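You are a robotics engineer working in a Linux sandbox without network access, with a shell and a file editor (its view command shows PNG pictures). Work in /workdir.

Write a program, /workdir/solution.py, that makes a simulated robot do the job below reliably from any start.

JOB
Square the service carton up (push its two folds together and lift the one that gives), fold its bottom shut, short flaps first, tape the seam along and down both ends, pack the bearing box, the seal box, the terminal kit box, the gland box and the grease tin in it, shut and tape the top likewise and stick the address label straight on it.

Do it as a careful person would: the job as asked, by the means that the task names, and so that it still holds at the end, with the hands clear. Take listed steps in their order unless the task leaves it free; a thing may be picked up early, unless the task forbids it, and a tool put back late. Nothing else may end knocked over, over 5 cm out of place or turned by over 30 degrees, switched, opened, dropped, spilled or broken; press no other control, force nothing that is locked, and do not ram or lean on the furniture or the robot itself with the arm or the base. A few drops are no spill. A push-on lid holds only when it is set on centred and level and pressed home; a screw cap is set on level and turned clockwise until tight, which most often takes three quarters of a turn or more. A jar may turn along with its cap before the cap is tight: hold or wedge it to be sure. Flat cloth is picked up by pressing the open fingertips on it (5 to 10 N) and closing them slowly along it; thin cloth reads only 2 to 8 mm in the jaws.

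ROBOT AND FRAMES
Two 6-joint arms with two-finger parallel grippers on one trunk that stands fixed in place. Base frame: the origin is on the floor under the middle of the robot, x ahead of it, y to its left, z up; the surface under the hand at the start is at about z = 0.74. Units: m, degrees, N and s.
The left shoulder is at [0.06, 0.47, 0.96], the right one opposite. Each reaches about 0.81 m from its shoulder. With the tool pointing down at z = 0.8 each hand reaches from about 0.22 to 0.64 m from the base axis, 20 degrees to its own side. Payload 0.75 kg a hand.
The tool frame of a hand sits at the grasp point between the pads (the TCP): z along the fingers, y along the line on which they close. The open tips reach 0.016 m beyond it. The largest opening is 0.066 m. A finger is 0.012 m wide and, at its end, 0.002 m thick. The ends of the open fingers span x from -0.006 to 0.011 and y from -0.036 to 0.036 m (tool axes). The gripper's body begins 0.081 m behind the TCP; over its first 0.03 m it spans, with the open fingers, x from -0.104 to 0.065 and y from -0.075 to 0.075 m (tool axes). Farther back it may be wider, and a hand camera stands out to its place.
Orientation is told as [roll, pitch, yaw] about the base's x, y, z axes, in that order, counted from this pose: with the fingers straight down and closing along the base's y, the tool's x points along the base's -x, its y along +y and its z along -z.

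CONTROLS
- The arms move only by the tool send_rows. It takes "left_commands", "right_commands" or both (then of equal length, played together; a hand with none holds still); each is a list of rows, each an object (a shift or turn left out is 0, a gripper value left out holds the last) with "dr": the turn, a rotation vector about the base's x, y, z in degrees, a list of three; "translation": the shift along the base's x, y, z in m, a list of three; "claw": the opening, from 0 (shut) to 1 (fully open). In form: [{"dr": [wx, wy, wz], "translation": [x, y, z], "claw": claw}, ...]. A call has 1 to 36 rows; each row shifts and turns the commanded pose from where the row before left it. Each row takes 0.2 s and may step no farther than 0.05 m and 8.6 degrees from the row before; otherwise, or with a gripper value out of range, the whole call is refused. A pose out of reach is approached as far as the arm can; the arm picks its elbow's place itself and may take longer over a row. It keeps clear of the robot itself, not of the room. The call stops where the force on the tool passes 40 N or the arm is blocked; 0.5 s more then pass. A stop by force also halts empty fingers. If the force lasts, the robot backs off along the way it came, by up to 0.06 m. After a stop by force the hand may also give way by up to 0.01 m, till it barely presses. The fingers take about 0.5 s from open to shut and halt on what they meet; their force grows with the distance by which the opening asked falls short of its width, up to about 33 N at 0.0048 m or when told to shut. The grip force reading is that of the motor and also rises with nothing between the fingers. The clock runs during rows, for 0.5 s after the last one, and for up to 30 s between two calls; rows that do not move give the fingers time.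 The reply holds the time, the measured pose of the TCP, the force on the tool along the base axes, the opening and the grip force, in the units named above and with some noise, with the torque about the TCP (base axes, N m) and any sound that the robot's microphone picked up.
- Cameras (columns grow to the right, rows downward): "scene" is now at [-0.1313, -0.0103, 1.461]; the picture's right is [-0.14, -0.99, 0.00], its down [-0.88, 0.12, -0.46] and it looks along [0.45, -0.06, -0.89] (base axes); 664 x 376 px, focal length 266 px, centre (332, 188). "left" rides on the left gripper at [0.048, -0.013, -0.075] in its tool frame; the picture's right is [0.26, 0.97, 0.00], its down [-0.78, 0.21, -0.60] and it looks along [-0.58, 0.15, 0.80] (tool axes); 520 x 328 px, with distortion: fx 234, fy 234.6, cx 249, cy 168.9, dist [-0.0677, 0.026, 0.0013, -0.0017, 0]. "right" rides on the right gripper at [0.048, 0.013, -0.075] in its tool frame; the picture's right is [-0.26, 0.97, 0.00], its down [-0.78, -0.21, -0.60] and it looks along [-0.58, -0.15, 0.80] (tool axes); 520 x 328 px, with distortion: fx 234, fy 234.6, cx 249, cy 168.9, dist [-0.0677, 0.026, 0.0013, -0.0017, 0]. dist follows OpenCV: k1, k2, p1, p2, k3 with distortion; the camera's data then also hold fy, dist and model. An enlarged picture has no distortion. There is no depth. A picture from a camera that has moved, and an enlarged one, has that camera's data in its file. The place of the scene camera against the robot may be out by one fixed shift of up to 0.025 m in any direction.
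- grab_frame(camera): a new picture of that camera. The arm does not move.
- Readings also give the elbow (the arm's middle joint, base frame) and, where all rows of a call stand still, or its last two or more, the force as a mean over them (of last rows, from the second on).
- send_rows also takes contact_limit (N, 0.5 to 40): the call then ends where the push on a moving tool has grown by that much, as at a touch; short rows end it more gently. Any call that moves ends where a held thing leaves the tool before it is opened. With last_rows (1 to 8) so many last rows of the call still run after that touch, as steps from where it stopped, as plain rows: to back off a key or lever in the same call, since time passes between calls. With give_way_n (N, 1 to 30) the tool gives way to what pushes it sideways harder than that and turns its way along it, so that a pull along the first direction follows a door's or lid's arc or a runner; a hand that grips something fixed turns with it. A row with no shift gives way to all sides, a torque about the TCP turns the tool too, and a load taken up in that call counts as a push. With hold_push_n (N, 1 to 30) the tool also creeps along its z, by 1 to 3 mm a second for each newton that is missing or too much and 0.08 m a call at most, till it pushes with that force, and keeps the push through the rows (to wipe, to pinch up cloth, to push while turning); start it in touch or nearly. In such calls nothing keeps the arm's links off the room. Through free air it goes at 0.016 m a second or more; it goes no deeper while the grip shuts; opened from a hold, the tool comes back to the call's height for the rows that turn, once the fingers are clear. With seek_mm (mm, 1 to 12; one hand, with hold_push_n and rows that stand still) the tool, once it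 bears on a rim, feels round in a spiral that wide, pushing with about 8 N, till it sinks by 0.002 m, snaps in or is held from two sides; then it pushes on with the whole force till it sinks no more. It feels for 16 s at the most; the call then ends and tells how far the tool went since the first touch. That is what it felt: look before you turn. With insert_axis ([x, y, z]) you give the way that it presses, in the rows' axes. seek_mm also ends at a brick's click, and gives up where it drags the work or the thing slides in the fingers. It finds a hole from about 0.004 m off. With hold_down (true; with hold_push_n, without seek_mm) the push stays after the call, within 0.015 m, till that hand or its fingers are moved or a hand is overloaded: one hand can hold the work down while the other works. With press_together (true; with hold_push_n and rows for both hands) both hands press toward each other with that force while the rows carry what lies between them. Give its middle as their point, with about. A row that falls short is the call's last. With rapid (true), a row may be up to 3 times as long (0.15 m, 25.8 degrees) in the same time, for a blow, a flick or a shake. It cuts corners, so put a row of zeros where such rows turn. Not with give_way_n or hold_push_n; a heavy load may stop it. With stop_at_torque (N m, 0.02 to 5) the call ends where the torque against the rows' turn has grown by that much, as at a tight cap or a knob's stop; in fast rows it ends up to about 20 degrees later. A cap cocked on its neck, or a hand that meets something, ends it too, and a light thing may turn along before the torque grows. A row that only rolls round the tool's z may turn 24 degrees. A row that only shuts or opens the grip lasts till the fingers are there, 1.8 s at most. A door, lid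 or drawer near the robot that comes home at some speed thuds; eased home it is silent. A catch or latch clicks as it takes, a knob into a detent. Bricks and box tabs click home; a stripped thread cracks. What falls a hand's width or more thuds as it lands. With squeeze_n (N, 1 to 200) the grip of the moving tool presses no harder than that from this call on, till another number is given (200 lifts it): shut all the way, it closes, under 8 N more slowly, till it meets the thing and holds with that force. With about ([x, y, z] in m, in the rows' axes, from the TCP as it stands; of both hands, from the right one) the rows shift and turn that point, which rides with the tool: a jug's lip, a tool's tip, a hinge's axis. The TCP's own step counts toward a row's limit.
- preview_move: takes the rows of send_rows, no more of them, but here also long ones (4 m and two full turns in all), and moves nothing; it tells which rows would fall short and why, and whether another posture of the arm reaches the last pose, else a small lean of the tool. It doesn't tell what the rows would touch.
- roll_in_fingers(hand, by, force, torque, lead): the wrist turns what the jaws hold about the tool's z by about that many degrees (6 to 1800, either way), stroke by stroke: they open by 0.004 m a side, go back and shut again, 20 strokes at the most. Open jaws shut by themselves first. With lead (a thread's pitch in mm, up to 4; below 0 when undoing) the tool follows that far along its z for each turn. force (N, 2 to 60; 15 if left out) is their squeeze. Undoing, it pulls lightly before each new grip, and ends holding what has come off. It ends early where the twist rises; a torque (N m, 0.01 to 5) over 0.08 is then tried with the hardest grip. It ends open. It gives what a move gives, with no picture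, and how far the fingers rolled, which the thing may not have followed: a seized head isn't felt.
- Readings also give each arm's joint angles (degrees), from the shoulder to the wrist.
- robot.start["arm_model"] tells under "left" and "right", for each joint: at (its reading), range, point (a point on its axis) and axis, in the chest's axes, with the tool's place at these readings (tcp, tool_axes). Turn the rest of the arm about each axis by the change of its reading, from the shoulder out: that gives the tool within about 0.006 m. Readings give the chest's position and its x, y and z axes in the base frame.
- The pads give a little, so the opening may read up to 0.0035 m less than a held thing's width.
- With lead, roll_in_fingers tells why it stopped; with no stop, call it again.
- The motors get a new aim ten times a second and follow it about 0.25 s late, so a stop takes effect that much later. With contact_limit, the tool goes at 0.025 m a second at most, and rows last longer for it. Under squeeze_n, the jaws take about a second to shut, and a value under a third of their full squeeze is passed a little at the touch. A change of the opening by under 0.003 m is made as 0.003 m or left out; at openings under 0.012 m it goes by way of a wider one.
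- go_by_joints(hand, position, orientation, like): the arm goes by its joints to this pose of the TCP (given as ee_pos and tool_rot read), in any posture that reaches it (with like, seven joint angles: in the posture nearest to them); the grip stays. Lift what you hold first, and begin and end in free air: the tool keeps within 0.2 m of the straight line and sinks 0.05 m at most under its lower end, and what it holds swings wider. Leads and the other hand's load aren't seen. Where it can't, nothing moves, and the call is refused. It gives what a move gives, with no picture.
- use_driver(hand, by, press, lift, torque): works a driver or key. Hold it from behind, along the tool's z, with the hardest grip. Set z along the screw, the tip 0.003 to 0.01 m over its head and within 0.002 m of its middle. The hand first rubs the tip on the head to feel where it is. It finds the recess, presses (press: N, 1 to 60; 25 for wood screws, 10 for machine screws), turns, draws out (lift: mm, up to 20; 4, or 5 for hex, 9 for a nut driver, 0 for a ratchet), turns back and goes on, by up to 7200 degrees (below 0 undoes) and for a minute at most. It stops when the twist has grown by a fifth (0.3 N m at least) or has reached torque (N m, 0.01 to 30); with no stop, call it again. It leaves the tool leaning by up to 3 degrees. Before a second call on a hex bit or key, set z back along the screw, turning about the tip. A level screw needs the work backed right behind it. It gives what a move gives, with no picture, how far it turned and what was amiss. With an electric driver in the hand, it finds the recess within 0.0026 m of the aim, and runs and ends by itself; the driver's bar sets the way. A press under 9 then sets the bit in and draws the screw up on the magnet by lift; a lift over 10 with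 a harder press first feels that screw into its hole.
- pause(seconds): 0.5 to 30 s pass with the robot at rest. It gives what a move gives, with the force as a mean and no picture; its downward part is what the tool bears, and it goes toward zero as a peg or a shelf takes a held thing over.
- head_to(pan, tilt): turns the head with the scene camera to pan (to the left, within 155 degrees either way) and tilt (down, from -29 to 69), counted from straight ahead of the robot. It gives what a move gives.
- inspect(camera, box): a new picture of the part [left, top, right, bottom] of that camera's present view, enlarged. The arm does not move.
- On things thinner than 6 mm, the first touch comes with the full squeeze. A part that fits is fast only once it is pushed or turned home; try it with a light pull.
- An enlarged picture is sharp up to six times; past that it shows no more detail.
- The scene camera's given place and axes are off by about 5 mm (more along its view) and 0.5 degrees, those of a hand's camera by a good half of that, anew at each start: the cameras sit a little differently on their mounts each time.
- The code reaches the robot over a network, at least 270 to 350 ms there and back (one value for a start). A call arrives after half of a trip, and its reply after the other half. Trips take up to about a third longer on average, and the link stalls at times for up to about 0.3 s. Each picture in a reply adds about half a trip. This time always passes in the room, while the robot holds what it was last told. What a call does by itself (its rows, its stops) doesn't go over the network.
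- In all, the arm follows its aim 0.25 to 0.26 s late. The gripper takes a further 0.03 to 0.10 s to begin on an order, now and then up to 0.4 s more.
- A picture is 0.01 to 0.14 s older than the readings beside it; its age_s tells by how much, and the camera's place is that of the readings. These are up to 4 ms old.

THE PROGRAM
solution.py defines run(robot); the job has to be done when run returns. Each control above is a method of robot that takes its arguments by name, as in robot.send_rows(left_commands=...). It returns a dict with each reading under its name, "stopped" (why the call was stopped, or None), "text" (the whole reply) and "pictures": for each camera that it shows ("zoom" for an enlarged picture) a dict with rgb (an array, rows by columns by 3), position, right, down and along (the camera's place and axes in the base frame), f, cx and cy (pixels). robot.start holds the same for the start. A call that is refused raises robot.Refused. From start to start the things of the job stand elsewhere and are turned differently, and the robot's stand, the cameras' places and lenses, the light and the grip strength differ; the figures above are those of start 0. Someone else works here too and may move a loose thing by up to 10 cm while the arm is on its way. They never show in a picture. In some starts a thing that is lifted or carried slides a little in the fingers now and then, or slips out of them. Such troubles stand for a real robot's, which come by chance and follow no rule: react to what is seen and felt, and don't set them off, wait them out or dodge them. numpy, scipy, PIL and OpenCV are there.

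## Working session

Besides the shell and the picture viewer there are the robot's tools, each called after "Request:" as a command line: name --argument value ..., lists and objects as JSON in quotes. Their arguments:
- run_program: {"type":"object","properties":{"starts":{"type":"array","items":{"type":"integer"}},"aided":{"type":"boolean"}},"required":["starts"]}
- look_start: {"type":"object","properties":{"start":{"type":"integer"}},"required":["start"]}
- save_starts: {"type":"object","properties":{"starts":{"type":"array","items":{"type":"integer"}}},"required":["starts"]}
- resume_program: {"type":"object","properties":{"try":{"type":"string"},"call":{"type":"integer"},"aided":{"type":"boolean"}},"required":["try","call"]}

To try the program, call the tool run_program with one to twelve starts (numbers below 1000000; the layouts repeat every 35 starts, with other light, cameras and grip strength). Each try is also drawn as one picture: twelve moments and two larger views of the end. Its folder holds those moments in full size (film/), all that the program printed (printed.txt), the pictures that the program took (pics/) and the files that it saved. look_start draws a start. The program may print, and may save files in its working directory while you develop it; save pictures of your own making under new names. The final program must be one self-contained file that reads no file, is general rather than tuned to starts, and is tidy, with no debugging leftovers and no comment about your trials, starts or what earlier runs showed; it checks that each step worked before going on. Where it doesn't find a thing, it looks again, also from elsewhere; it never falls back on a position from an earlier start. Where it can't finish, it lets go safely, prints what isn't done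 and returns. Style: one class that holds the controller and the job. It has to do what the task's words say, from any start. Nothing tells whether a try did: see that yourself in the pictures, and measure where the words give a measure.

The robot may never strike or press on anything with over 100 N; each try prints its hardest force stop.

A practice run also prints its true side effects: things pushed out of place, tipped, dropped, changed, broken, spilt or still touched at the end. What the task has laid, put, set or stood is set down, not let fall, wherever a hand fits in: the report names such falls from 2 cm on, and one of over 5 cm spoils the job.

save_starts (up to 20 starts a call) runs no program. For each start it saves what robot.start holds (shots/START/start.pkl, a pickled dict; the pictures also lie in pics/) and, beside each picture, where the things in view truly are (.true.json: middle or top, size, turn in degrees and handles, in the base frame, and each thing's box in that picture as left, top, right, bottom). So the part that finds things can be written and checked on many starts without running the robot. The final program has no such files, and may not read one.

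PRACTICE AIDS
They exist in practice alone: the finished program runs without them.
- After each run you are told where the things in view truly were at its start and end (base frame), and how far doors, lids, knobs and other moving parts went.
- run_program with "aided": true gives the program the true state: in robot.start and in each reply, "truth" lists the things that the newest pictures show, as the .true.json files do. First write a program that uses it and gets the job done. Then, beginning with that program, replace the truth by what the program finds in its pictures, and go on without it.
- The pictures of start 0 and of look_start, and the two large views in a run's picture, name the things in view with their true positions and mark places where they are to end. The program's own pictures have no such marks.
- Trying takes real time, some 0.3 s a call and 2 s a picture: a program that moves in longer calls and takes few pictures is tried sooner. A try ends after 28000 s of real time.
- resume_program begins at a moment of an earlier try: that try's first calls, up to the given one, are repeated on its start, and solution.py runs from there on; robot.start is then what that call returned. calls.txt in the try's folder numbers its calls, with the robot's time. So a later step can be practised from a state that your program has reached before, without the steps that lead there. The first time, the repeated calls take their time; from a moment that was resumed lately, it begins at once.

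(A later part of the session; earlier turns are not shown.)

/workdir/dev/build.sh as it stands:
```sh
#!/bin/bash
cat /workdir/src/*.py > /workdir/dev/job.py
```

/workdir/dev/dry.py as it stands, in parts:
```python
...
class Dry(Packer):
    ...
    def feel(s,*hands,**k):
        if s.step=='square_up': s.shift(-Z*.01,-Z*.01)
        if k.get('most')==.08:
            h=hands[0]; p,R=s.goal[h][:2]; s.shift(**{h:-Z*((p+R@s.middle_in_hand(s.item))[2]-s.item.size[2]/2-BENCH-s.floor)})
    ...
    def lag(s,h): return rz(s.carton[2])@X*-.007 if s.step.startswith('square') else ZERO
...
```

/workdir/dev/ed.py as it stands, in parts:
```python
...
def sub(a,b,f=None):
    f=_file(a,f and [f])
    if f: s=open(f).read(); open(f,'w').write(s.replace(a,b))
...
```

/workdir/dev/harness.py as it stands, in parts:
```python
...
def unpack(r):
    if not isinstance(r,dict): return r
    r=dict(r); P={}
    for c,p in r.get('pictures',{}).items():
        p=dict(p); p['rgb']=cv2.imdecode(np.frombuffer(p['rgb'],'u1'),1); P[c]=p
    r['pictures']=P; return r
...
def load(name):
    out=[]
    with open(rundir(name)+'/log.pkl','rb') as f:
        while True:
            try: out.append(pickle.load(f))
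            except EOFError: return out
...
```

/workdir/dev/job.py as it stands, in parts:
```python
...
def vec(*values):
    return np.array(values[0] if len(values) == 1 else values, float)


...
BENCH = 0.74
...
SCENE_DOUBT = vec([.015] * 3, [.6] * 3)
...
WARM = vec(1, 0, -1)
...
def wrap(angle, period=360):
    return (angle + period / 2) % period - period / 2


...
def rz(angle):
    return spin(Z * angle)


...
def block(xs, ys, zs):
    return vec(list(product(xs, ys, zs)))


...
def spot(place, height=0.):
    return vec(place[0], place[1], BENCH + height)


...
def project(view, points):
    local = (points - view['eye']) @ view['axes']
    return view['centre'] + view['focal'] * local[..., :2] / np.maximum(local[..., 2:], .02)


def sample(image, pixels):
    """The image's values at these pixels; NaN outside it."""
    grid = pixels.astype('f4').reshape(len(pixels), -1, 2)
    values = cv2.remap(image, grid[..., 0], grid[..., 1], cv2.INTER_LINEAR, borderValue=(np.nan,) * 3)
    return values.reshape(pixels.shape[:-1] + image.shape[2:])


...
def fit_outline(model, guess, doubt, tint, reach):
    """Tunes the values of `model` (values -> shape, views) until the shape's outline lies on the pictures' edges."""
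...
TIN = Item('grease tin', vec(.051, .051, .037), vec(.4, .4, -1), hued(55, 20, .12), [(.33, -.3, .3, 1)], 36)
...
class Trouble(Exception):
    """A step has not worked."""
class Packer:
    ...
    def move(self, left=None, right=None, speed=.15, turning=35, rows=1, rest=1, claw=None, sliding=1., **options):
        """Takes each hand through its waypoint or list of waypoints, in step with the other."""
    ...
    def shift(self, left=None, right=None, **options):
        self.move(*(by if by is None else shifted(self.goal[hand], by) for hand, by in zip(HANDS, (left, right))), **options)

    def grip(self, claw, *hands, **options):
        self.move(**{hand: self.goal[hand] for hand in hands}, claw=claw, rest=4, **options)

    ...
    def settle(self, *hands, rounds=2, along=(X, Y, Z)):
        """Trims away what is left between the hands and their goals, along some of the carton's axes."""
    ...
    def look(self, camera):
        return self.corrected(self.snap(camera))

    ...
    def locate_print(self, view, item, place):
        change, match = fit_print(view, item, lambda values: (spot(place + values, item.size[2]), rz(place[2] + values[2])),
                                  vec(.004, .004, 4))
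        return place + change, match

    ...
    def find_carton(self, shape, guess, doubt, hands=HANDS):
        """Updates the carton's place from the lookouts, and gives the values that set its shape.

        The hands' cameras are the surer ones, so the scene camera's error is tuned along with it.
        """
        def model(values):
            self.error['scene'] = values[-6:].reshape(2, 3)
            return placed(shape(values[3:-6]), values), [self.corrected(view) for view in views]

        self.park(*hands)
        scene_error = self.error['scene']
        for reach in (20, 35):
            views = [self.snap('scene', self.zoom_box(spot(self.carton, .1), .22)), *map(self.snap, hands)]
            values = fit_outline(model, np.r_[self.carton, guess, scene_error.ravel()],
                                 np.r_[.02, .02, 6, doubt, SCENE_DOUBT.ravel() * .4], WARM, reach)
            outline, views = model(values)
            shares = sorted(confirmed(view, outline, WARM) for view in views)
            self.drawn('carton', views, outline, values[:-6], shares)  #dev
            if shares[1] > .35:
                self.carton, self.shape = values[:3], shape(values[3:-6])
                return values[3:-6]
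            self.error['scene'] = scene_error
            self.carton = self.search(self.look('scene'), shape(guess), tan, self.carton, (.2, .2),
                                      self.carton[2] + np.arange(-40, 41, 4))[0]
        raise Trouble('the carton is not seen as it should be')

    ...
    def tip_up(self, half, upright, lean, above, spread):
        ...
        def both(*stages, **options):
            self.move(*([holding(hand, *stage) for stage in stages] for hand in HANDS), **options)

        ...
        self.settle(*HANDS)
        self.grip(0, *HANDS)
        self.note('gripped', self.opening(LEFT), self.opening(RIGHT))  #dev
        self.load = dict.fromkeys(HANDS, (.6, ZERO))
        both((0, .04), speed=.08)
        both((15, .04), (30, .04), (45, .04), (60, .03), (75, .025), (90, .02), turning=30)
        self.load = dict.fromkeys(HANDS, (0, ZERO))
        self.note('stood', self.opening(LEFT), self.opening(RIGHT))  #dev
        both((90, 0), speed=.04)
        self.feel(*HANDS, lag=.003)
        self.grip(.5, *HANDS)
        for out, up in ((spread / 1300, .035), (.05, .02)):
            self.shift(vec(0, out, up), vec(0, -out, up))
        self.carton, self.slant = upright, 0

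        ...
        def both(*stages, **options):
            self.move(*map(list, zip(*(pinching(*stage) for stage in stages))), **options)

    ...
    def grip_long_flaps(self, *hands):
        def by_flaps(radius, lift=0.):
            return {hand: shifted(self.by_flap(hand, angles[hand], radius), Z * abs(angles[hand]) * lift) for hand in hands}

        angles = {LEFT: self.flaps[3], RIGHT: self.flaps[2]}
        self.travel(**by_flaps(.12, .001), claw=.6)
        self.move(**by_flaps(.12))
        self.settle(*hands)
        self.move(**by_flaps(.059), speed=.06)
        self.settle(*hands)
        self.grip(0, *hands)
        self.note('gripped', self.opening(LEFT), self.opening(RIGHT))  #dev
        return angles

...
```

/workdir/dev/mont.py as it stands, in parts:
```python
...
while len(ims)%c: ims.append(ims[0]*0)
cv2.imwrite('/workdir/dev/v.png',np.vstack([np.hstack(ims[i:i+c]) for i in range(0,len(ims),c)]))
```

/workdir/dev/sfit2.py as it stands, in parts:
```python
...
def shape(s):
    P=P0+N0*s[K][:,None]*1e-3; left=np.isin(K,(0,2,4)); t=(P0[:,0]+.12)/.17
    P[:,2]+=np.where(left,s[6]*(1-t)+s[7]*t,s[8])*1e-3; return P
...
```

```bash
cd /workdir && cat dev/ed.py dev/t_find.py dev/harness.py | head -190; cat src/10_arms.py
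```

```text
"sub(a,b): replaces a unique text in src/*.py; between(a,b,new): from a up to b. Failures are reported, the rest goes on."
import glob
def _file(a,files):
    hit=[f for f in files or sorted(glob.glob('/workdir/src/*.py')) if a in open(f).read()]
    if len(hit)!=1 or open(hit[0]).read().count(a)!=1: print('FAILED',len(hit),repr(a[:90])); return None
    return hit[0]
def sub(a,b,f=None):
    f=_file(a,f and [f])
    if f: s=open(f).read(); open(f,'w').write(s.replace(a,b))
def between(a,b,new,f=None):
    f=_file(a,f and [f])
    if f: s=open(f).read(); i=s.index(a); j=s.index(b,i) if b else len(s); open(f,'w').write(s[:i]+new+s[j:])
"""Replays steps of tries and compares ways to fit the standing carton."""
import sys,glob,pickle,os; sys.path.insert(0,'/workdir/dev')
exec(open('/workdir/dev/job.py').read()); exec(open('/workdir/dev/wrap.py').read())
old=fit_outline; rows=[]
def score(model,v):
    o,vs=model(v); return np.mean([confirmed(w,o,WARM) for w in vs])
def spy(model,guess,doubt,tint,reach):
    v=old(model,guess,doubt,tint,reach)
    if len(guess)==13 and 'c inside' in Dev.truth and reach==20:
        t=Dev.truth['c inside']; true=vec(*t['top'][:2]); res=[v]
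        res.append(old(model,np.r_[v[:3],guess[3:]],doubt,tint,20))
        w=old(model,guess,doubt,tint,40); res.append(w); res.append(old(model,np.r_[w[:3],guess[3:]],doubt,tint,20))
        rows.append((RUN,STEP,[(score(model,r),np.linalg.norm(r[:2]-true)*1e3,r[3:7]) for r in res],np.linalg.norm(guess[:2]-true)*1e3)); model(v)
    return v
fit_outline=spy
def one(a):
    global RUN,STEP
    RUN,STEP=a; rows.clear(); ck=pickle.load(open(RUN+'/check.pkl','rb'))
    if STEP not in ck: return []
    R=harness.Rec(None,RUN,10**6,strict=False); R._quiet=10**7; s=Dev(R); n,state,Dev.truth=pickle.loads(ck[STEP]); s.__dict__.update(state); R.n=n
    act=[a for _,*acts in s.steps() for a in acts][STEP]
    try: act()
    except BaseException as e: pass
    return list(rows)
if __name__=='__main__':
    from multiprocessing import Pool
    jobs=[(d,k) for d in sorted(glob.glob('/workdir/runs/1[01][068]_start*')) for k in map(int,sys.argv[1:])]
    for r in Pool(2).imap(one,jobs):
        for run,step,res,e0 in r:
            best=max(res,key=lambda x:x[0])
            if res[0][1]>7 or best[0]>res[0][0]+.03: print(run[14:],step,'from %.0f'%e0,' | '.join('%.2f %.0f'%x[:2] for x in res),res[0][2].round(),best[2].round())
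"""Development only: records every call, and replays the first calls of an earlier try."""
import pickle, os, sys, numpy as np, cv2, json
class Mismatch(BaseException): pass
def pack(r):
    if not isinstance(r,dict): return r
    r=dict(r); P={}
    for c,p in r.get('pictures',{}).items():
        p=dict(p); p['rgb']=cv2.imencode('.png',np.ascontiguousarray(p['rgb']),[cv2.IMWRITE_PNG_COMPRESSION,1])[1].tobytes(); P[c]=p
    r['pictures']=P; return r
def unpack(r):
    if not isinstance(r,dict): return r
    r=dict(r); P={}
    for c,p in r.get('pictures',{}).items():
        p=dict(p); p['rgb']=cv2.imdecode(np.frombuffer(p['rgb'],'u1'),1); P[c]=p
    r['pictures']=P; return r
def rundir(name):
    name=str(name)
    if os.path.isdir(name): return name
    import glob
    g=glob.glob('/workdir/runs/%s*'%(name.zfill(3)+'_' if name.isdigit() else name)); return sorted(g)[0]
def load(name):
    out=[]
    with open(rundir(name)+'/log.pkl','rb') as f:
        while True:
            try: out.append(pickle.load(f))
            except EOFError: return out
def same(a,b):
    if isinstance(a,dict): return isinstance(b,dict) and a.keys()==b.keys() and all(same(a[k],b[k]) for k in a)
    if isinstance(a,(list,tuple,np.ndarray)): return isinstance(b,(list,tuple,np.ndarray)) and len(a)==len(b) and all(same(x,y) for x,y in zip(a,b))
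    if isinstance(a,(float,np.floating)): return abs(a-b)<2e-5
    return a==b
class OffRefused(Exception): pass
class Rec:
    def __init__(s,robot,replay=None,upto=0,strict=True):
        s._r=robot; s.n=0; s._log=load(replay) if replay else None; s._upto=upto if replay else 0; s._strict=strict
        s.Refused=robot.Refused if robot else OffRefused
        s._f=open('log.pkl','wb') if robot else None
        first=s._log[0] if replay else ('start',{},pack(robot.start))
        s.start=unpack(first[2]); s._w(first)
    def _w(s,e):
        if s._f: pickle.dump(e,s._f); s._f.flush()
    def __getattr__(s,name):
        def call(**kw):
            s.n+=1
            if s.n<=s._upto:
                if s.n>=len(s._log): raise Mismatch(s.n-1,'end of log')
                e=s._log[s.n]
                if e[0]!=name or (s._strict and not same(e[1],kw)): raise Mismatch(s.n-1,name,e[0])
                s._w(e)
                if isinstance(e[2],str): raise s.Refused(e[2])
                return unpack(e[2])
            try: r=getattr(s._r,name)(**kw)
            except s._r.Refused as x:
                s._w((name,kw,str(x))); raise
            s._w((name,kw,pack(r))); return r
        return call


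class Packer:
    def __init__(self, robot):
        self.robot = robot
        self.reading = dict(robot.start)
        self.error = {LEFT: ARM_DOUBT * 0, RIGHT: ARM_DOUBT * 0, 'scene': SCENE_DOUBT * 0}
        self.goal = {hand: shifted(self.read_pose(hand)) for hand in HANDS}
        self.command = {hand: self.read_pose(hand) for hand in HANDS}
        self.last_way = {hand: np.zeros(6) for hand in HANDS}
        self.trim = {hand: np.zeros(6) for hand in HANDS}
        self.load = {hand: (0, ZERO) for hand in HANDS}
        self.working_point = {hand: ZERO for hand in HANDS}
        self.bend = {hand: 1 for hand in HANDS}
        self.jolted = set()         # hands whose command is known only roughly, after a stop
        self.heard = ''
        self.overview = None
        self.carton, self.shape, self.rim, self.flaps, self.slant = None, flat_carton(), RIM_ON_FLAPS, None, 0
        self.edge, self.site, self.push_line, self.slide = 0, SITE, 0, 0
        self.gun_place, self.gun_in_hand, self.gun_slid = None, None, ZERO
        self.places, self.packed, self.in_hand, self.label_skew = {}, [], None, 0
        self.obstacles = {'platform': (ZERO, vec(.36, 1.6, .093))}

    # ---- The arms: soft joints with friction, which read a few degrees wrong ----

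    def call(self, control, **arguments):
        try:
            reply = getattr(self.robot, control)(**arguments)
        except self.robot.Refused as refusal:
            raise Trouble(f'{control} was refused: {refusal}')
        self.reading.update(reply)
        self.heard += reply.get('heard') or ''
        return reply

    def read_pose(self, hand):
        angles = self.reading[hand + '_tool_rot']
        return vec(self.reading[hand + '_ee_pos']), Rotation.from_euler('xyz', angles, degrees=True).as_matrix() @ DOWN

    def opening(self, hand):
        return self.reading[hand + '_opening']

    def true_pose(self, hand, joints):
        error = self.error[hand]
        point, rotation, _ = forward(hand, joints + error[:2].ravel())
        tilt = spin(error[5])
        return shoulder(hand) + error[4] + tilt @ (point - shoulder(hand)), tilt @ rotation

    def pose(self, hand):
        return self.true_pose(hand, inverse(hand, self.read_pose(hand), self.bend[hand]))

    def joints(self, hand, pose):
        """What the joints read when the tool truly has this pose."""
        error = self.error[hand]
        back = spin(-error[5])
        pose = shoulder(hand) + back @ (pose[0] - shoulder(hand) - error[4]), back @ pose[1]
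        return inverse(hand, pose, self.bend[hand]) - error[:2].ravel()

    def strain(self, hand, pose, margin=8):
        """By how much a pose is too far out, or too near the end of a joint."""
        joints = self.joints(hand, pose)
        play = np.r_[joints - JOINT_LOW, JOINT_HIGH - joints, joints[4] * self.bend[hand] - 1].min()
        return max(0, stretch(hand, pose) - EASY_REACH) + np.nan_to_num(np.maximum(0, margin - play) / 100, nan=1)

    def reachable(self, hand, pose, margin=8):
        return self.strain(hand, pose, margin) == 0

    def lead(self, hand, waypoint, way):
        """The command that holds a waypoint against the arm's sag, its friction, its load and the push asked."""
        joints = self.joints(hand, waypoint)
        if not np.all((JOINT_LOW < joints) & (joints < JOINT_HIGH)):
            raise Trouble(f'the {hand} arm cannot reach {waypoint[0].round(3)}')
        rates = jacobian(hand, joints)
        lever = rates[2]
        sag = vec(0, -.15 - 2.2 * lever[1], .45, -2.6 * lever[3], -1.2 * lever[4], 0)
        friction = vec(.15, .1 + 1.15 * abs(lever[1]), .32, .18, .22, .1)
        weight, centre = self.load[hand]
        wrench = waypoint[2] + at(ZERO, waypoint[1], Z * weight, centre)[2]
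        return forward(hand, joints - sag + friction * way + np.degrees(wrench @ rates / STIFFNESS) + self.trim[hand])[:2]

    def move(self, left=None, right=None, speed=.15, turning=35, rows=1, rest=1, claw=None, sliding=1., **options):
        """Takes each hand through its waypoint or list of waypoints, in step with the other."""
        routes = {hand: route if isinstance(route, list) else [route]
                  for hand, route in zip(HANDS, (left, right)) if route is not None}
        ticks = [{hand: (self.goal[hand], self.last_way[hand]) for hand in routes}]
        for leg in range(max(map(len, routes.values()))):
            ends = {hand: (ticks[-1][hand][0], route[min(leg, len(route) - 1)]) for hand, route in routes.items()}
            count = max(rows, *(steps_between(*pair, speed * .2, turning * .2) for pair in ends.values()))
            for share in np.arange(1, count + 1) / count:
                before, after = ticks[-1], {}
                for hand, pair in ends.items():
                    waypoint = blend(*pair, share)
                    turned = self.joints(hand, waypoint) - self.joints(hand, before[hand][0])
                    way = np.clip(before[hand][1] + turned / .04, -1, 1)
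                    after[hand] = waypoint, way, self.lead(hand, waypoint, way * sliding)
                ticks.append(after)
        self.send(ticks[1:] + ticks[-1:] * rest, claw if isinstance(claw, dict) else dict.fromkeys(routes, claw), options)

    def send(self, ticks, claws, options, stops=0):
        """Plays the ticks' commands. The joints' friction can pass for a blow, most of all far out, so after a stop
        the rest is tried slowly."""
        rows, tick_of_row, last = {hand: [] for hand in ticks[0]}, [], dict(self.command)
        for index, tick in enumerate(ticks):
            parts = max(1, *(steps_between(last[hand], tick[hand][2], *((.006, 2) if stops else (.049, 8.5))) for hand in tick))
            tick_of_row += [index] * parts
            for hand, (_, _, command) in tick.items():
                rows[hand] += [{'translation': ((command[0] - last[hand][0]) / parts).tolist(),
                                'dr': (rotvec(command[1] @ last[hand][1].T) / parts).tolist(),
                                **({} if claws.get(hand) is None else {'claw': float(claws[hand])})}] * parts
                last[hand] = command
        for first in range(0, len(tick_of_row), 36):
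            reply = self.call('send_rows', **{hand + '_commands': rows[hand][first:first + 36] for hand in rows}, **options)
            stop = reply['stopped'] or 'out of reach' * ('out of reach' in reply['text'])
            if stop:
                held = {hand: (self.goal[hand], self.last_way[hand], self.command[hand]) for hand in HANDS}
                self.command.update({hand: self.read_pose(hand) for hand in rows})
                self.jolted = set(HANDS)
                blow = re.search(r'row (\d+) \((left|right) hand\): the force', stop)
                if blow and stops < (3 if stretch(blow[2], self.read_pose(blow[2])) > .5 else 1):
                    rest = ticks[tick_of_row[first + int(blow[1]) - 1]:]
                    return self.send([{**held, **tick} for tick in rest], claws, options, stops + 1)
                self.goal = {hand: shifted(self.pose(hand)) for hand in HANDS}
                self.trim = {hand: np.zeros(6) for hand in HANDS}
                raise Trouble(f'a move was cut short ({stop})')
        for hand, state in ticks[-1].items():
            self.goal[hand], self.last_way[hand], self.command[hand] = state

    def shift(self, left=None, right=None, **options):
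        self.move(*(by if by is None else shifted(self.goal[hand], by) for hand, by in zip(HANDS, (left, right))), **options)

    def grip(self, claw, *hands, **options):
        self.move(**{hand: self.goal[hand] for hand in hands}, claw=claw, rest=4, **options)

    def travel(self, left=None, right=None, **options):
        """Goes through free air by the joints, sinking no lower than at either end."""
        routes = {}
        ends = {hand: end for hand, end in zip(HANDS, (left, right)) if end is not None}
        spans = {hand: (self.joints(hand, self.goal[hand]), self.joints(hand, end)) for hand, end in ends.items()}
        widest = np.max([np.abs(last - first) for first, last in spans.values()])
        if np.isnan(widest):
            raise Trouble('a pose is out of reach')
        for hand, (first, last) in spans.items():
            floor = min(lowest(self.goal[hand]), lowest(ends[hand]))
            poses = [self.true_pose(hand, joints) for joints in np.linspace(first, last, int(widest / 7) + 2)[1:]]
            routes[hand] = [shifted(pose, Z * max(0, floor - lowest(pose))) for pose in poses]
            self.trim[hand] = np.zeros(6)
        self.move(**routes, speed=.22, turning=40, **options)

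    def restart_arm(self, hand, pose):
        """Brings an arm, whatever its posture and last command, to a pose in free air."""
        self.trim[hand], self.last_way[hand] = np.zeros(6), np.zeros(6)
        command = self.lead(hand, pose, 0)
        self.call('go_by_joints', hand=hand, position=command[0].tolist(), like=np.insert(self.joints(hand, pose), 2, 0).tolist(),
                  orientation=Rotation.from_matrix(command[1] @ DOWN).as_euler('xyz', degrees=True).tolist())
        self.goal[hand], self.command[hand] = pose, command
        self.jolted.discard(hand)

    def lag(self, hand):
        goal, pose = self.goal[hand], self.pose(hand)
        return goal[0] - pose[0] + (goal[1] - pose[1]) @ self.working_point[hand]

    def settle(self, *hands, rounds=2, along=(X, Y, Z)):
        """Trims away what is left between the hands and their goals, along some of the carton's axes."""
        axes = vec(along) @ rz(self.carton[2]).T
        for _ in range(rounds):
            lags = {hand: axes @ self.lag(hand) @ axes for hand in hands}
            lags = {hand: np.clip(lag, -.008, .008) for hand, lag in lags.items() if np.linalg.norm(lag) > .001}
            if not lags:
                return
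            for hand, lag in lags.items():
                rates = jacobian(hand, self.joints(hand, self.goal[hand]))
                turn = np.r_[np.degrees(np.linalg.solve(rates[:3, :3], lag)), ZERO]
                turn[np.abs(turn) < .04] = 0
                self.trim[hand] = self.trim[hand] + turn * np.where(self.last_way[hand] * turn < 0, .5, 1)
                self.last_way[hand] = np.where(turn, np.sign(turn), self.last_way[hand])
            self.move(**{hand: self.goal[hand] for hand in lags})

    def lower(self, *hands, by):
        """Goes down through what should be free air, and gives up if it is not."""
        for _ in range(count := int(np.ceil(by / .012))):
            self.shift(**dict.fromkeys(hands, -Z * by / count), speed=.06)
            if min(self.lag(hand)[2] for hand in hands) < -.008:
                raise Trouble('something is in the way of a hand')

    def feel(self, *hands, step=.004, most=.04, lag=.0035):
        """Steps the hands down until each is held up, and leaves them just touching. A folded arm is stiff: it steps less."""
        levers = [jacobian(hand, self.joints(hand, self.goal[hand]))[2] for hand in hands]
        step, touches = np.clip(min(9 * lever ** 2 @ (1 / STIFFNESS) for lever in levers), .002, step), {}
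        for _ in range(round(most / step)):
            self.shift(**{hand: -Z * step for hand in hands if hand not in touches}, speed=.03)
            for hand in set(hands) - set(touches):
                if (held_up := -self.lag(hand)[2]) > (.0015 if self.reading[hand + '_ft_force'][2] > 14 else lag):
                    touches[hand] = shifted(self.goal[hand], Z * held_up)
            if len(touches) == len(hands):
                return self.move(**touches, sliding=0)
        raise Trouble('nothing was felt where something should be')
```

```bash
cd /workdir && cat > /tmp/e1.py <<'EOF'
from ed import *
sub("""        both((90, 0), speed=.04)
        self.feel(*HANDS, lag=.003)
        self.grip(.5, *HANDS)
        for out, up in ((spread / 1300, .035), (.05, .02)):
            self.shift(vec(0, out, up), vec(0, -out, up))
""","""        both((90, -.005), speed=.04)
        self.grip(.5, *HANDS)
        both((90, .01, .03), (90, .03, .045))
""")
sub("""            values = fit_outline(model, np.r_[self.carton, guess, scene_error.ravel()],
                                 np.r_[.02, .02, 6, doubt, SCENE_DOUBT.ravel() * .4], WARM, reach)
""","""            values = self.carton
            for pixels in (reach, 20):      # a fit from afar finds the place, but may leave the shape amiss
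                values = fit_outline(model, np.r_[values[:3], guess, scene_error.ravel()],
                                     np.r_[.02, .02, 6, doubt, SCENE_DOUBT.ravel() * .4], WARM, pixels)
""")
sub("""        self.move(**by_flaps(.059), speed=.06)
        self.settle(*hands)
""","""        for radius in (.1, .076, .059):
            self.move(**by_flaps(radius), speed=.06)
            if min(self.lag(hand)[2] for hand in hands) < -.007:
                raise Trouble('a finger has landed on a long flap')
        self.settle(*hands)
""")
EOF
PYTHONPATH=dev python3 /tmp/e1.py; dev/build.sh; sed -n 1,200p dev/dry.py | head -120
```

```text
"""dry.py [-s n_synthetic] [-c] [starts]: kinematic dry run of all steps; reach, joint margins and (with -c) clearances."""
import sys,glob,json,subprocess,pickle,traceback; sys.path.insert(0,'/workdir/dev'); subprocess.run('/workdir/dev/build.sh')
from job import *
import job,synth
np.set_printoptions(precision=3,suppress=True,linewidth=250)
job.fit_print=lambda *a:(np.zeros(6),1); job.project=lambda v,p:p; job.sample=lambda im,p:np.ones(p.shape)*(1,1,-1 if len(p)==7 else 1)
GUNPTS=np.concatenate(GUN.outline+[drum(0,0,.012,(.003,.055))]); HP={k:hand_points(k*.066/5) for k in range(6)}
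def poster(pts,place):
    l=(pts-spot(place))@rz(place[2]); b=np.abs(l[:,:2])-(.21,.0965); return np.maximum(np.linalg.norm(np.maximum(b,0),axis=1)+np.minimum(b.max(1),0),(l[:,2]-.135-1.43*l[:,1])/1.745).min()
class Dry(Packer):
    def __init__(s,L,n=0):
        class R: start={h+k:v for h in HANDS for k,v in(('_ee_pos',[.3,.3*SIDE[h],1.05]),('_tool_rot',[0,0,0]))}
        Packer.__init__(s,R); s.L=dict(L); s.n=n; s.stat={}; s.near={}; s.step=''; s.jaws=dict.fromkeys(HANDS,1); s.said=[]; s.item=None; s.check=True
    def log(s,*a,**k):
        if a[0]=='aside': s.said.append(f'{s.step}: aside {a[1]} {a[2][:2]}->{a[3][:2]}')
        if a[0]=="leans" and min(a[1].values())<60: s.said.append(f"leans {a[1]}")
        if a[0]=='drag out': s.said.append(f'{s.step}: drag out {a[1]} {a[2]} by {a[3][:2]} {vec(a[4])} {a[5]:.3f} {a[6]:.3f}'); s.item=[i for i in GOODS[LEFT]+[TIN] if i.name==a[1]][0]; s.dragged=a[1],a[2]+a[3]
        if a[0]=='drag': s.said.append(f'drag {a[1]} by {a[2]-a[1]}')
        if a[0]=='plan': s.plan='line %.3f slide %.2f '%a[1:3]+' '.join(f'{k[:7]}:{v*1e3:.0f}' for k,v in a[3].items())
        if a[0]=='label grasp' and a[1]<.003 or a[0].startswith('TROUBLE'): s.said.append(str(a))
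    def note(s,*a,**k):
        if a and a[0] is not None and isinstance(a[0],str):
            if a[0]=='dragged': s.L[s.dragged[0]]=s.dragged[1]
            if a[0]=='gun slid': s.L['tape gun']=s.L['tape gun']+a[1]; s.said.append(f'gun {a[1][:2]}')
    def none(s,*a,**k): pass
    drawn=roller=seen=measure_gun=measure_held=settle=thing=look=snap=zoom_box=zoom=none
    def roller_push(s,w): return 7
    def look(s,*a): return {'rgb':0}
    zoom=look
    def find(s,thing): return s.L[thing.name]
    def reach_over(s,hand,thing,wp): p=s.L[thing.name]; s.travel(**{hand:wp(p)}); return p
    def call(s,*a,**k): return {}
    def pose(s,h): return s.goal[h][:2]
    def opening(s,h): return .004 if not s.item or h==RIGHT and s.jaws[h]==0 and s.item is not TIN else s.item.size[0]
    def lead(s,h,w,way):
        q=s.joints(h,w); m=np.minimum(q-JOINT_LOW,JOINT_HIGH-q); m[4]=min(m[4],abs(q[4])); r=s.stat.setdefault((s.step,h),[0,999,0]); r[0]=max(r[0],stretch(h,w))
        if np.isnan(q).any() or m.min()<0: raise Trouble(f'{h} out of reach {w[0]} {stretch(h,w):.3f} {q.round()}')
        if m.min()<r[1]: r[1:3]=m.min(),(m.argmin()+1)*np.sign(q[m.argmin()]-60)
        return w[:2]
    def side_views(s,hand): s.park(hand); yield None
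    def search_print(s,v,item,*a): return s.L[item.name],1
    def search(s,*a): return s.L['nominal']+((.05,.48,0) if a[3][1]>0 else (.01,-.65,0)),1
    def locate(s,shape,guess,*a,**k): return guess,1
    def locate_print(s,v,it,p): s.item=it; return p,1
    def feel(s,*hands,**k):
        if s.step=='square_up': s.shift(-Z*.01,-Z*.01)
        if k.get('most')==.08:
            h=hands[0]; p,R=s.goal[h][:2]; s.shift(**{h:-Z*((p+R@s.middle_in_hand(s.item))[2]-s.item.size[2]/2-BENCH-s.floor)})
    def set_down(s,hand,item,routes,floor=0,slide=0):
        s.floor=floor; Packer.set_down(s,hand,item,routes,floor,slide); p,R=s.goal[hand][:2]; o,A=s.in_hand; s.L[item.name]=vec(*(p+R@o)[:2],bearing((R@A)[:,0]))
    def send(s,ticks,claws,options):
        for h in ticks[-1]:
            if claws.get(h) is not None: s.jaws[h]=claws[h]
            if s.check and h==RIGHT and 'gun' in s.step:
                for t in ticks: s.near[s.step,h,'bench']=min(s.near.get((s.step,h,'bench'),9),(t[h][0][0]+HP[1]@t[h][0][1].T)[:,2].min()-BENCH-.005)
            if s.check:
                ws=[t[h][0] for t in ticks[::2]+ticks[-1:]]; P=HP[round(s.jaws[h]*5)]; gun=h==RIGHT and s.load[h][0]>1.5
                if gun: P=np.r_[P,s.gun_in_hand[0]+GUNPTS@s.gun_in_hand[1].T]
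                pts=np.concatenate([w[0]+P@w[1].T for w in ws]); pts=pts[pts[:,2]<1.02]
                if len(pts):
                    c={k:clearance(pts,[o]) for k,o in synth.obstacles(s.L).items() if k not in s.packed+['poster'] and not(s.item and k==s.item.name and ('pack' in s.step or 'room' in s.step)) and not(k[:3]=='gun' and ('gun' in s.step or s.step[:4]=='tape')) and not(k=='feeder' and 'take_label' in s.step)}
                    c['poster']=poster(pts,s.L['poster'])
                    for k,v in c.items(): s.near[s.step,h,k]=min(s.near.get((s.step,h,k),9),v)
            s.goal[h],s.last_way[h],s.command[h]=ticks[-1][h]
    def find_carton(s,shape,guess,doubt,hands=HANDS): s.park(*hands); s.shape=shape(vec(guess)); return vec(guess)
    def calibrate(s):
        s.carton,s.edge=s.L['c'],max(.222,s.L['nominal'][0]-.195)
        for h in HANDS: s.goal[h]=s.lookout(h)
    def lag(s,h): return rz(s.carton[2])@X*-.007 if s.step.startswith('square') else ZERO
def one(a):
    n,L,check,first=a; s=Dry(L,n); s.check=check; s.plan=''
    for i,act in enumerate(x for _,*acts in s.steps() for x in acts):
        s.step=act.__name__+'T'*(i>21 and act.__name__ in('fold_long_flaps','hold_flaps','check_tape','take_gun','tape_seam','put_gun_back'))
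        if first and i>first: break
        try: act()
        except (Trouble,StopIteration,ValueError) as e: s.said.append(f"FAIL {s.step} {e!r} {[f.name+str(f.lineno) for f in traceback.extract_tb(e.__traceback__)][1:5]}"); break
    return n,s.stat,s.near,s.said,f'site {s.site[:2]} '+s.plan
if __name__=='__main__':
    from multiprocessing import Pool
    a=sys.argv[1:]; opt=lambda k,d:(a.pop(a.index(k)+1),a.remove(k))[0] if k in a else d
    ns=int(opt('-s',0)); last=int(opt('-l',0)); check='-c' in a; quiet='-q' in a; only=[int(x) for x in a if x.isdigit()]
    Ls={100+i:synth.synthetic(i) for i in range(ns)} if ns else synth.real(); worst={}; near={}
    for n,stat,nr,said,plan in Pool(4).map(one,[(n,L,check,last) for n,L in Ls.items() if not only or n in only]):
        if not quiet or any('FAIL' in x or 'TROUBLE' in x for x in said): print(n,'' if quiet else plan,'|',' ; '.join(said)[:330])
        for k,r in stat.items(): w=worst.setdefault(k,[(0,),(999,)]); w[0]=max(w[0],(round(r[0],3),n)); w[1]=min(w[1],(round(r[1]),int(r[2]),n))
        for k,v in nr.items():
            if v<.003: near.setdefault(k,[]).append((round(v*1e3),n))
    for k,w in worst.items():
        if w[0][0]>.555 or w[1][0]<7 or k[0][:4]=='tape': print(f'{k[0]:24}{k[1]:6}','stretch %.3f (%d)'%w[0],'margin %d q%d (%d)'%w[1])
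    for k,v in near.items(): print('NEAR',*k,len(v),sorted(v)[:5])
```

```bash
cd /workdir && (OMP_NUM_THREADS=1 timeout 550 python3 dev/dry.py -c -q -l 16 2>&1 | tail -30)
```

```text
make_room               left   stretch 0.576 (10) margin 10 q2 (10)
square_up               right  stretch 0.571 (22) margin 21 q-2 (22)
stand_up                left   stretch 0.577 (5) margin 20 q5 (5)
stand_up                right  stretch 0.559 (16) margin 12 q6 (1)
fold_long_flaps         left   stretch 0.565 (16) margin 26 q-2 (5)
tape_seam               right  stretch 0.536 (16) margin 31 q-2 (22)
tape_seam               left   stretch 0.566 (16) margin 28 q-5 (0)
stand_on_bottom         left   stretch 0.556 (5) margin 29 q-2 (5)
open_front_flap         right  stretch 0.557 (16) margin 19 q-2 (5)
pack_bearings           left   stretch 0.569 (3) margin 10 q-5 (2)
NEAR lay_on_end left feeder 1 [(0, 4)]
```

```bash
cd /workdir && cat dev/wrap.py dev/go.py dev/final.py
```

```text
import sys; sys.path.insert(0,'/workdir/dev')
import harness, pickle, os, time, traceback
np.set_printoptions(precision=3,suppress=True,linewidth=250)
def fmt(a):
    if isinstance(a,dict): return ' '.join(f'{k}:{fmt(v)}' for k,v in a.items())
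    if isinstance(a,(np.ndarray,list,tuple)): return '['+' '.join(fmt(x) for x in np.ravel(a))+']'
    if isinstance(a,(float,np.floating)): return f'{a*1e3:.0f}m' if 0<abs(a)<1.3 and a!=1 else f'{a:.1f}'.replace('.0','')
    return str(a)
class Dev(Packer):
    out=None; tries=2; truth={}; pictures=True; folder='.'
    def log(s,*a):
        if Dev.out and s.robot.n>=s.robot._quiet: print(f'[{s.robot.n}]',*map(fmt,a),file=Dev.out,flush=True)
    def call(s,control,**kw):
        r=Packer.call(s,control,**kw)
        for t in r.get('truth') or []: Dev.truth[t['name'].replace('service carton','c').strip()]=t
        if r.get('heard'): s.log('heard',r['heard'])
        if r['stopped'] or 'out of reach' in r['text']: s.log('STOP',r['stopped'],[l for l in r['text'].split('\n') if 'reach' in l or 'clear' in l][:2])
        return r
    def state(s):
        o=[]; T=Dev.truth
        if 'c' in T:
            c=T['c']; up=c['tilt']>45 and 'c inside' in T
            o.append(fmt(vec(*(T['c inside']['top'] if up else c['centre']),(T['c inside'] if up else c)['yaw'],c['tilt'])))
        return ' '.join(o+sorted(''.join(w[0] for w in n.split()[1:3])+f"={t['now']:.0f}" for n,t in T.items() if n.startswith('c ') and 'now' in t and n not in('c back wall','c left wall') and abs(t['now'])>1))
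    def note(s,*a,picture=True,at=None,radius=.22):
        if picture and Dev.pictures: s.zoom(spot(s.carton,.1) if at is None else at,radius)
        s.log(*a,'| lag',*[' '.join('%.0f'%x for x in s.lag(h)*1e3)+';' for h in HANDS],*(['|',s.state()] if picture else []))
    def seen(s,name,match,place):
        t=s.thing(name)
        if match and (match<.83 or t is None or np.linalg.norm(place[:2]-t[:2])>.008): s.log('  seen',name,match,place,t)
    def thing(s,name):
        t=Dev.truth.get(name) or Dev.truth.get('red '+name); return t and vec(*t['centre'],t['yaw'],t['tilt'])
    def drawn(s,name,views,shape,*a):
        s.log(name,*a,'|',s.state() if name=='carton' else s.thing(name))
        if not Dev.out or s.robot.n<s.robot._quiet: return
        ims=[]
        for v in views:
            im=np.nan_to_num(v['rgb'])[:,:,::-1].astype('u1').copy(); px=project(v,np.concatenate(shape))
            for rim in silhouette(px,shape,im.shape[:2])[1]: cv2.polylines(im,[(px[rim]*16).astype('i4')],True,(255,0,255),1,cv2.LINE_AA,4)
            ims.append(cv2.resize(im,(int(im.shape[1]*328/im.shape[0]),328)))
        cv2.imwrite(f"{Dev.folder}/fit_{s.robot.n:04d}_{name.split()[0]}.png",np.hstack(ims))
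def drive(robot,replay=None,first=0,upto=0,last=99,quiet=None):
    "first: step to begin with, from the checkpoint of the try 'replay'; calls up to 'upto' are replayed"
    R=harness.Rec(robot,replay,upto); R._quiet=upto if quiet is None else quiet; s=Dev(R)
    if replay:
        d=harness.rundir(replay); ck=pickle.load(open(d+'/check.pkl','rb')); n,state,Dev.truth=pickle.loads(ck[first]); s.__dict__.update(state); R.n=n
        ck={k:v for k,v in ck.items() if k<=first}
        for e in R._log[1:n+1]: R._w(e)
    else: ck={}
    drive.R=R; drive.s=s; acts=[(g,a) for g,(name,*actions) in enumerate(s.steps()) for a in actions]+[(99,None)]
    s.bend={h:int(s.bend[h]) for h in HANDS}; i=first; tries={}
    while True:
        g,act=acts[i]
        if i not in ck or i==first: ck[i]=pickle.dumps((R.n,{k:v for k,v in s.__dict__.items() if k!='robot'},Dev.truth))
        if robot: pickle.dump(ck,open('check.pkl','wb'))
        if i>last or not act: break
        s.log('STEP',i,act.__name__,'t',s.reading['t'])
        try:
            if tries.get(g) and acts[i-1][0]!=g: s.recover()
            act(); i+=1
        except Trouble as e:
            s.log('TROUBLE',e,[f.lineno for f in traceback.extract_tb(e.__traceback__)][1:5]); print('TROUBLE',i,act.__name__,e)
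            if robot: s.snap('scene')
            tries[g]=tries.get(g,0)+1; i=[a[0] for a in acts].index(g)
            if tries[g]>=Dev.tries: return
    s.log('END t',s.reading['t']); print('END',i)
def rollernote(s,*a,picture=True):
    "roller in carton axes: by the program, by the truth"
    turn=rz(s.carton[2]); p,R=s.pose(RIGHT); o,A=s.gun_in_hand; G=R@A; mine=(p+R@(o+A@ROLLER)-spot(s.carton,s.rim))@turn
    keep=s.reading['right_moment']
    if picture: s.zoom(p+R@(o+A@vec(-.08,.02,.029)),.14)
    s.reading['right_moment']=keep
    t=Dev.truth.get('red tape gun'); g=turn.T@G; out=['mine',mine,'p%.0f'%np.degrees(np.arctan2(-g[2,0],g[0,0]))]
    if picture and t:
        C=vec(t['centre']); d=vec(t['handles'][0])-C; c=Dev.truth.get('c inside') or {'top':s.carton,'yaw':s.carton[2]}; e=d@turn; pitch=np.degrees(np.arctan2(e[2],-e[0]))+10.3
        gy=np.cross(G[:,2],-unit(d)); gy=unit(gy*.984-unit(d)*.178); r=(C-1.51*d-.0767*gy-vec(*c['top'][:2],BENCH+s.rim))@rz(s.carton[2]+wrap(c['yaw']-s.carton[2],180))
        out+=['true',r,'p%.0f'%pitch,vec(*c['top'][:2],c['yaw'])]
    s.log(*a,*out,'lag',s.lag(RIGHT)@turn,'F%.0f'%np.linalg.norm(s.reading['right_ft_force']),'op%.1f'%(s.opening(RIGHT)*1e3))
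Dev.roller=rollernote
"""go.py [try first_step [max_call]] [-l last_step] [-x extra.py]: writes solution.py; with a try, finds the call to resume from."""
import sys,os,subprocess
sys.path.insert(0,'/workdir/dev'); import harness
a=sys.argv[1:]; opt=lambda k,d:(a.pop(a.index(k)+1),a.remove(k))[0] if k in a else d
last=int(opt('-l',99)); extra=opt('-x',None); show=opt('-s',None)
subprocess.run('/workdir/dev/build.sh'); src=open('/workdir/dev/job.py').read()+open('/workdir/dev/wrap.py').read()+(open(extra).read() if extra else '')
rep=None; first=upto=0
if a:
    rep=os.path.basename(harness.rundir(a[0])); first=int(a[1]); g={'__name__':'x'}; exec(compile(src,'solution','exec'),g)
    if show: g['Dev'].out=sys.stdout; g['Dev'].folder='/workdir/dev/fits'; os.makedirs('/workdir/dev/fits',exist_ok=True)
    try: g['drive'](None,rep,first,int(a[2]) if len(a)>2 else 10**9,last,quiet=int(show or 0)); upto=g['drive'].R.n
    except harness.Mismatch as m: upto=m.args[0]; print(m.args)
    except AttributeError as e:
        if 'NoneType' not in str(e): raise
        upto=int(a[2])
    print('resume',rep,upto)
else: compile(src,'solution','exec')
if not show: open('/workdir/solution.py','w').write(src+f"\n\ndef run(robot):\n    Dev.out=open('dbg.txt','w'); drive(robot,{rep!r},{first},{upto},{last})\n")
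"final.py: writes the self-contained solution.py"
import glob,re
s=''.join(open(f).read() for f in sorted(glob.glob('/workdir/src/*.py')))
s='\n'.join(l for l in s.split('\n') if not l.endswith('#dev')).rstrip()+'\n\n\ndef run(robot):\n    Packer(robot).work()\n'
compile(s,'solution.py','exec'); assert not re.search(r'self\.(log|note|drawn|roller|seen|thing)\(',s)
open('/workdir/solution.py','w').write(s); open('/workdir/dev/final_solution.py','w').write(s); print(s.count('\n'),'lines')
```

```bash
cd /workdir && cat > dev/t_tin.py <<'EOF'
"""Replays steps and compares ways to match the tin's print."""
import sys,glob,pickle,os; sys.path.insert(0,'/workdir/dev')
exec(open('/workdir/dev/job.py').read()); exec(open('/workdir/dev/wrap.py').read())
def views_of(run):
    L=harness.load(run); ck=pickle.load(open(run+'/check.pkl','rb'))
    if 20 not in ck: return
    n,state,truth=pickle.loads(ck[20]); end=pickle.loads(ck[21])[0] if 21 in ck else len(L)
    class R: start=harness.unpack(L[0][2]); n=0; _quiet=10**9
    s=Packer(R); s.__dict__.update(state)
    for i in range(n,min(end+1,len(L))):
        name,kw,r=L[i]
        if isinstance(r,dict) and r.get('pictures') and name in('grab_frame','inspect'):
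            t=[t for t in r.get('truth',[]) if 'grease tin' in t['name']]
            if not t: continue
            r=harness.unpack(r); s.reading.update(r); s.call=lambda *a,**k:r
            yield i,kw,s,s.look(kw['camera']),t[0]
def one(run):
    out=[]
    for i,kw,s,v,t in views_of(run):
        if kw['camera']=='scene' and 'box' not in kw or t['tilt']>8 or t['centre'][2]>.775: continue
        place=vec(*t['centre'][:2],t['yaw']); z=t['centre'][2]-BENCH-.0185
        px=project(v,spot(place,.037))
        if not(15<px[0]<v['rgb'].shape[1]-15 and 15<px[1]<v['rgb'].shape[0]-15): continue
        res=[]
        for tint in TINTS:
            it=TIN._replace(tint=vec(tint),size=TIN.size+Z*z)
            res.append(max(s.locate_print(v,it,place+(0,0,d))[1] for d in(0,90)))
        c=sample(v['rgb'],project(v,spot(place,.037+z)+vec([(0,0,0),(.02,0,0),(0,.02,0),(-.02,0,0)])@rz(place[2]).T))
        out.append((run[14:],i,kw['camera'],res,c))
    return out
TINTS=[(.4,.4,-1),(.5,.5,-1),(.55,.45,-1),(1,0,-1),(.6,.6,-1)]
if __name__=='__main__':
    from multiprocessing import Pool
    for out in Pool(2).imap(one,sorted(glob.glob('/workdir/runs/1[01][068]_start*'))):
        for run,i,cam,res,c in out:
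            if cam=='right' and max(res)>.5 or min(res)<.8<max(res): print(run,i,cam,' '.join('%.2f'%r for r in res),np.nan_to_num(c[:3]).round().astype(int).tolist())
EOF
OMP_NUM_THREADS=1 timeout 560 python3 dev/t_tin.py | head -70
```

```text
106_start10 819 right 0.71 0.73 0.73 0.73 0.75 [[204, 203, 194], [199, 196, 188], [212, 209, 196]]
106_start14 713 scene 0.86 0.83 0.83 0.82 0.80 [[89, 71, 9], [21, 22, 24], [8, 13, 18]]
106_start22 648 right 0.94 0.95 0.95 0.95 0.95 [[210, 179, 47], [129, 128, 118], [54, 48, 38]]
106_start3 712 right 0.54 0.61 0.60 0.55 0.65 [[200, 171, 33], [198, 187, 148], [179, 170, 150]]
106_start3 727 right 0.58 0.64 0.63 0.57 0.67 [[206, 187, 98], [212, 200, 156], [170, 157, 130]]
106_start3 742 right 0.46 0.60 0.60 0.55 0.71 [[254, 247, 155], [255, 255, 219], [254, 254, 254]]
106_start3 753 right 0.61 0.78 0.77 0.70 0.82 [[253, 253, 196], [203, 198, 188], [210, 204, 193]]
106_start3 768 right 0.49 0.64 0.63 0.58 0.73 [[234, 222, 124], [254, 254, 214], [253, 253, 253]]
106_start3 783 right 0.38 0.50 0.50 0.45 0.63 [[255, 253, 162], [254, 255, 231], [255, 255, 255]]
106_start3 798 right 0.44 0.56 0.55 0.50 0.67 [[253, 248, 154], [255, 254, 224], [255, 255, 255]]
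106_start3 826 right 0.53 0.69 0.69 0.63 0.77 [[238, 216, 112], [254, 254, 206], [252, 252, 252]]
106_start3 841 right 0.51 0.69 0.68 0.62 0.76 [[251, 237, 144], [254, 254, 208], [255, 254, 255]]
106_start3 856 right 0.45 0.59 0.58 0.53 0.70 [[255, 253, 160], [255, 255, 221], [255, 254, 254]]
106_start3 867 right 0.58 0.75 0.75 0.67 0.79 [[255, 255, 206], [192, 185, 174], [253, 247, 235]]
106_start3 882 right 0.52 0.69 0.69 0.63 0.77 [[251, 238, 143], [255, 254, 207], [255, 255, 255]]
106_start3 897 right 0.57 0.75 0.75 0.69 0.81 [[249, 226, 133], [255, 253, 202], [254, 251, 246]]
106_start3 912 right 0.50 0.67 0.66 0.61 0.75 [[247, 236, 149], [255, 254, 210], [254, 255, 255]]
106_start4 710 right 0.89 0.93 0.93 0.92 0.95 [[251, 251, 172], [250, 248, 162], [252, 254, 254]]
108_start1 707 left 0.74 0.79 0.79 0.76 0.81 [[212, 207, 130], [191, 190, 157], [195, 181, 87]]
108_start1 711 right 0.89 0.93 0.93 0.93 0.92 [[242, 220, 110], [92, 90, 82], [246, 248, 246]]
108_start8 816 right 0.92 0.93 0.93 0.93 0.93 [[255, 218, 81], [170, 163, 150], [162, 159, 147]]
108_start9 722 right 0.80 0.81 0.81 0.81 0.81 [[102, 90, 79], [100, 87, 78], [178, 131, 27]]
110_start11 730 right 0.76 0.76 0.76 0.76 0.73 [[235, 233, 207], [88, 83, 71], [130, 96, 23]]
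110_start11 752 scene 0.81 0.78 0.79 0.79 0.76 [[198, 163, 30], [138, 142, 134], [69, 59, 30]]
110_start11 764 right 0.85 0.83 0.83 0.83 0.81 [[255, 235, 96], [255, 236, 99], [200, 177, 74]]
110_start3 669 right 0.52 0.62 0.61 0.55 0.67 [[234, 214, 116], [143, 134, 123], [236, 232, 194]]
110_start3 684 right 0.46 0.48 0.48 0.47 0.54 [[246, 238, 148], [155, 146, 135], [252, 249, 216]]
110_start3 699 right 0.46 0.49 0.49 0.48 0.57 [[248, 239, 147], [152, 144, 133], [253, 251, 213]]
110_start3 710 right 0.51 0.69 0.69 0.61 0.80 [[241, 225, 177], [255, 255, 250], [254, 255, 254]]
110_start3 725 right 0.49 0.58 0.58 0.52 0.64 [[245, 228, 134], [140, 131, 121], [241, 235, 195]]
110_start3 740 right 0.57 0.65 0.65 0.60 0.69 [[242, 219, 134], [129, 120, 112], [249, 241, 191]]
110_start3 755 right 0.49 0.58 0.58 0.52 0.64 [[254, 239, 148], [138, 130, 120], [255, 255, 207]]
110_start3 783 right 0.49 0.57 0.57 0.51 0.63 [[246, 228, 143], [140, 133, 123], [254, 250, 201]]
110_start3 798 right 0.47 0.53 0.52 0.49 0.59 [[246, 234, 145], [148, 138, 128], [247, 245, 210]]
110_start3 813 right 0.47 0.55 0.55 0.49 0.61 [[251, 233, 145], [142, 134, 122], [255, 255, 211]]
110_start3 824 right 0.55 0.73 0.72 0.65 0.82 [[236, 221, 168], [253, 252, 238], [254, 254, 253]]
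110_start3 839 right 0.47 0.52 0.51 0.49 0.59 [[248, 234, 148], [149, 140, 129], [255, 254, 215]]
110_start3 854 right 0.58 0.66 0.65 0.62 0.70 [[227, 203, 120], [128, 120, 110], [245, 236, 191]]
110_start3 869 right 0.49 0.57 0.57 0.52 0.63 [[254, 238, 142], [139, 130, 119], [254, 253, 208]]
110_start6 667 right 0.94 0.94 0.94 0.94 0.92 [[237, 199, 54], [177, 172, 172], [152, 150, 147]]
```

```bash
cd /workdir && cat > /tmp/v1.py <<'EOF'
import sys; sys.path.insert(0,'/workdir/dev'); sys.argv=['x']
exec(open('/workdir/dev/t_tin.py').read().split("if __name__")[0])
ims=[]
for run,calls in (('110_start3',(669,684,710)),('106_start3',(712,783)),('110_start6',(667,)),('108_start9',(722,)),('110_start11',(764,))):
    for i,kw,s,v,t in views_of('/workdir/runs/'+run):
        if i in calls:
            g=np.arange(-.04,.04,.0005); P=block(g,g,[0]).reshape(len(g),len(g),3)@rz(t['yaw']).T+vec(*t['centre'][:2],t['centre'][2]+.0185)
            c=np.nan_to_num(sample(v['rgb'],project(v,P))); y=c@vec(.5,.5,-1)
            ims.append(np.vstack([c[:,:,::-1],np.repeat(np.clip(y*1.5+40,0,255)[...,None],3,2),np.repeat(np.clip((y/(c.max(2)+10))*400+40,0,255)[...,None],3,2)]))
cv2.imwrite('/workdir/dev/v.png',np.hstack(ims).astype('u1'))
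EOF
python3 /tmp/v1.py
```

```text
(no output)
```

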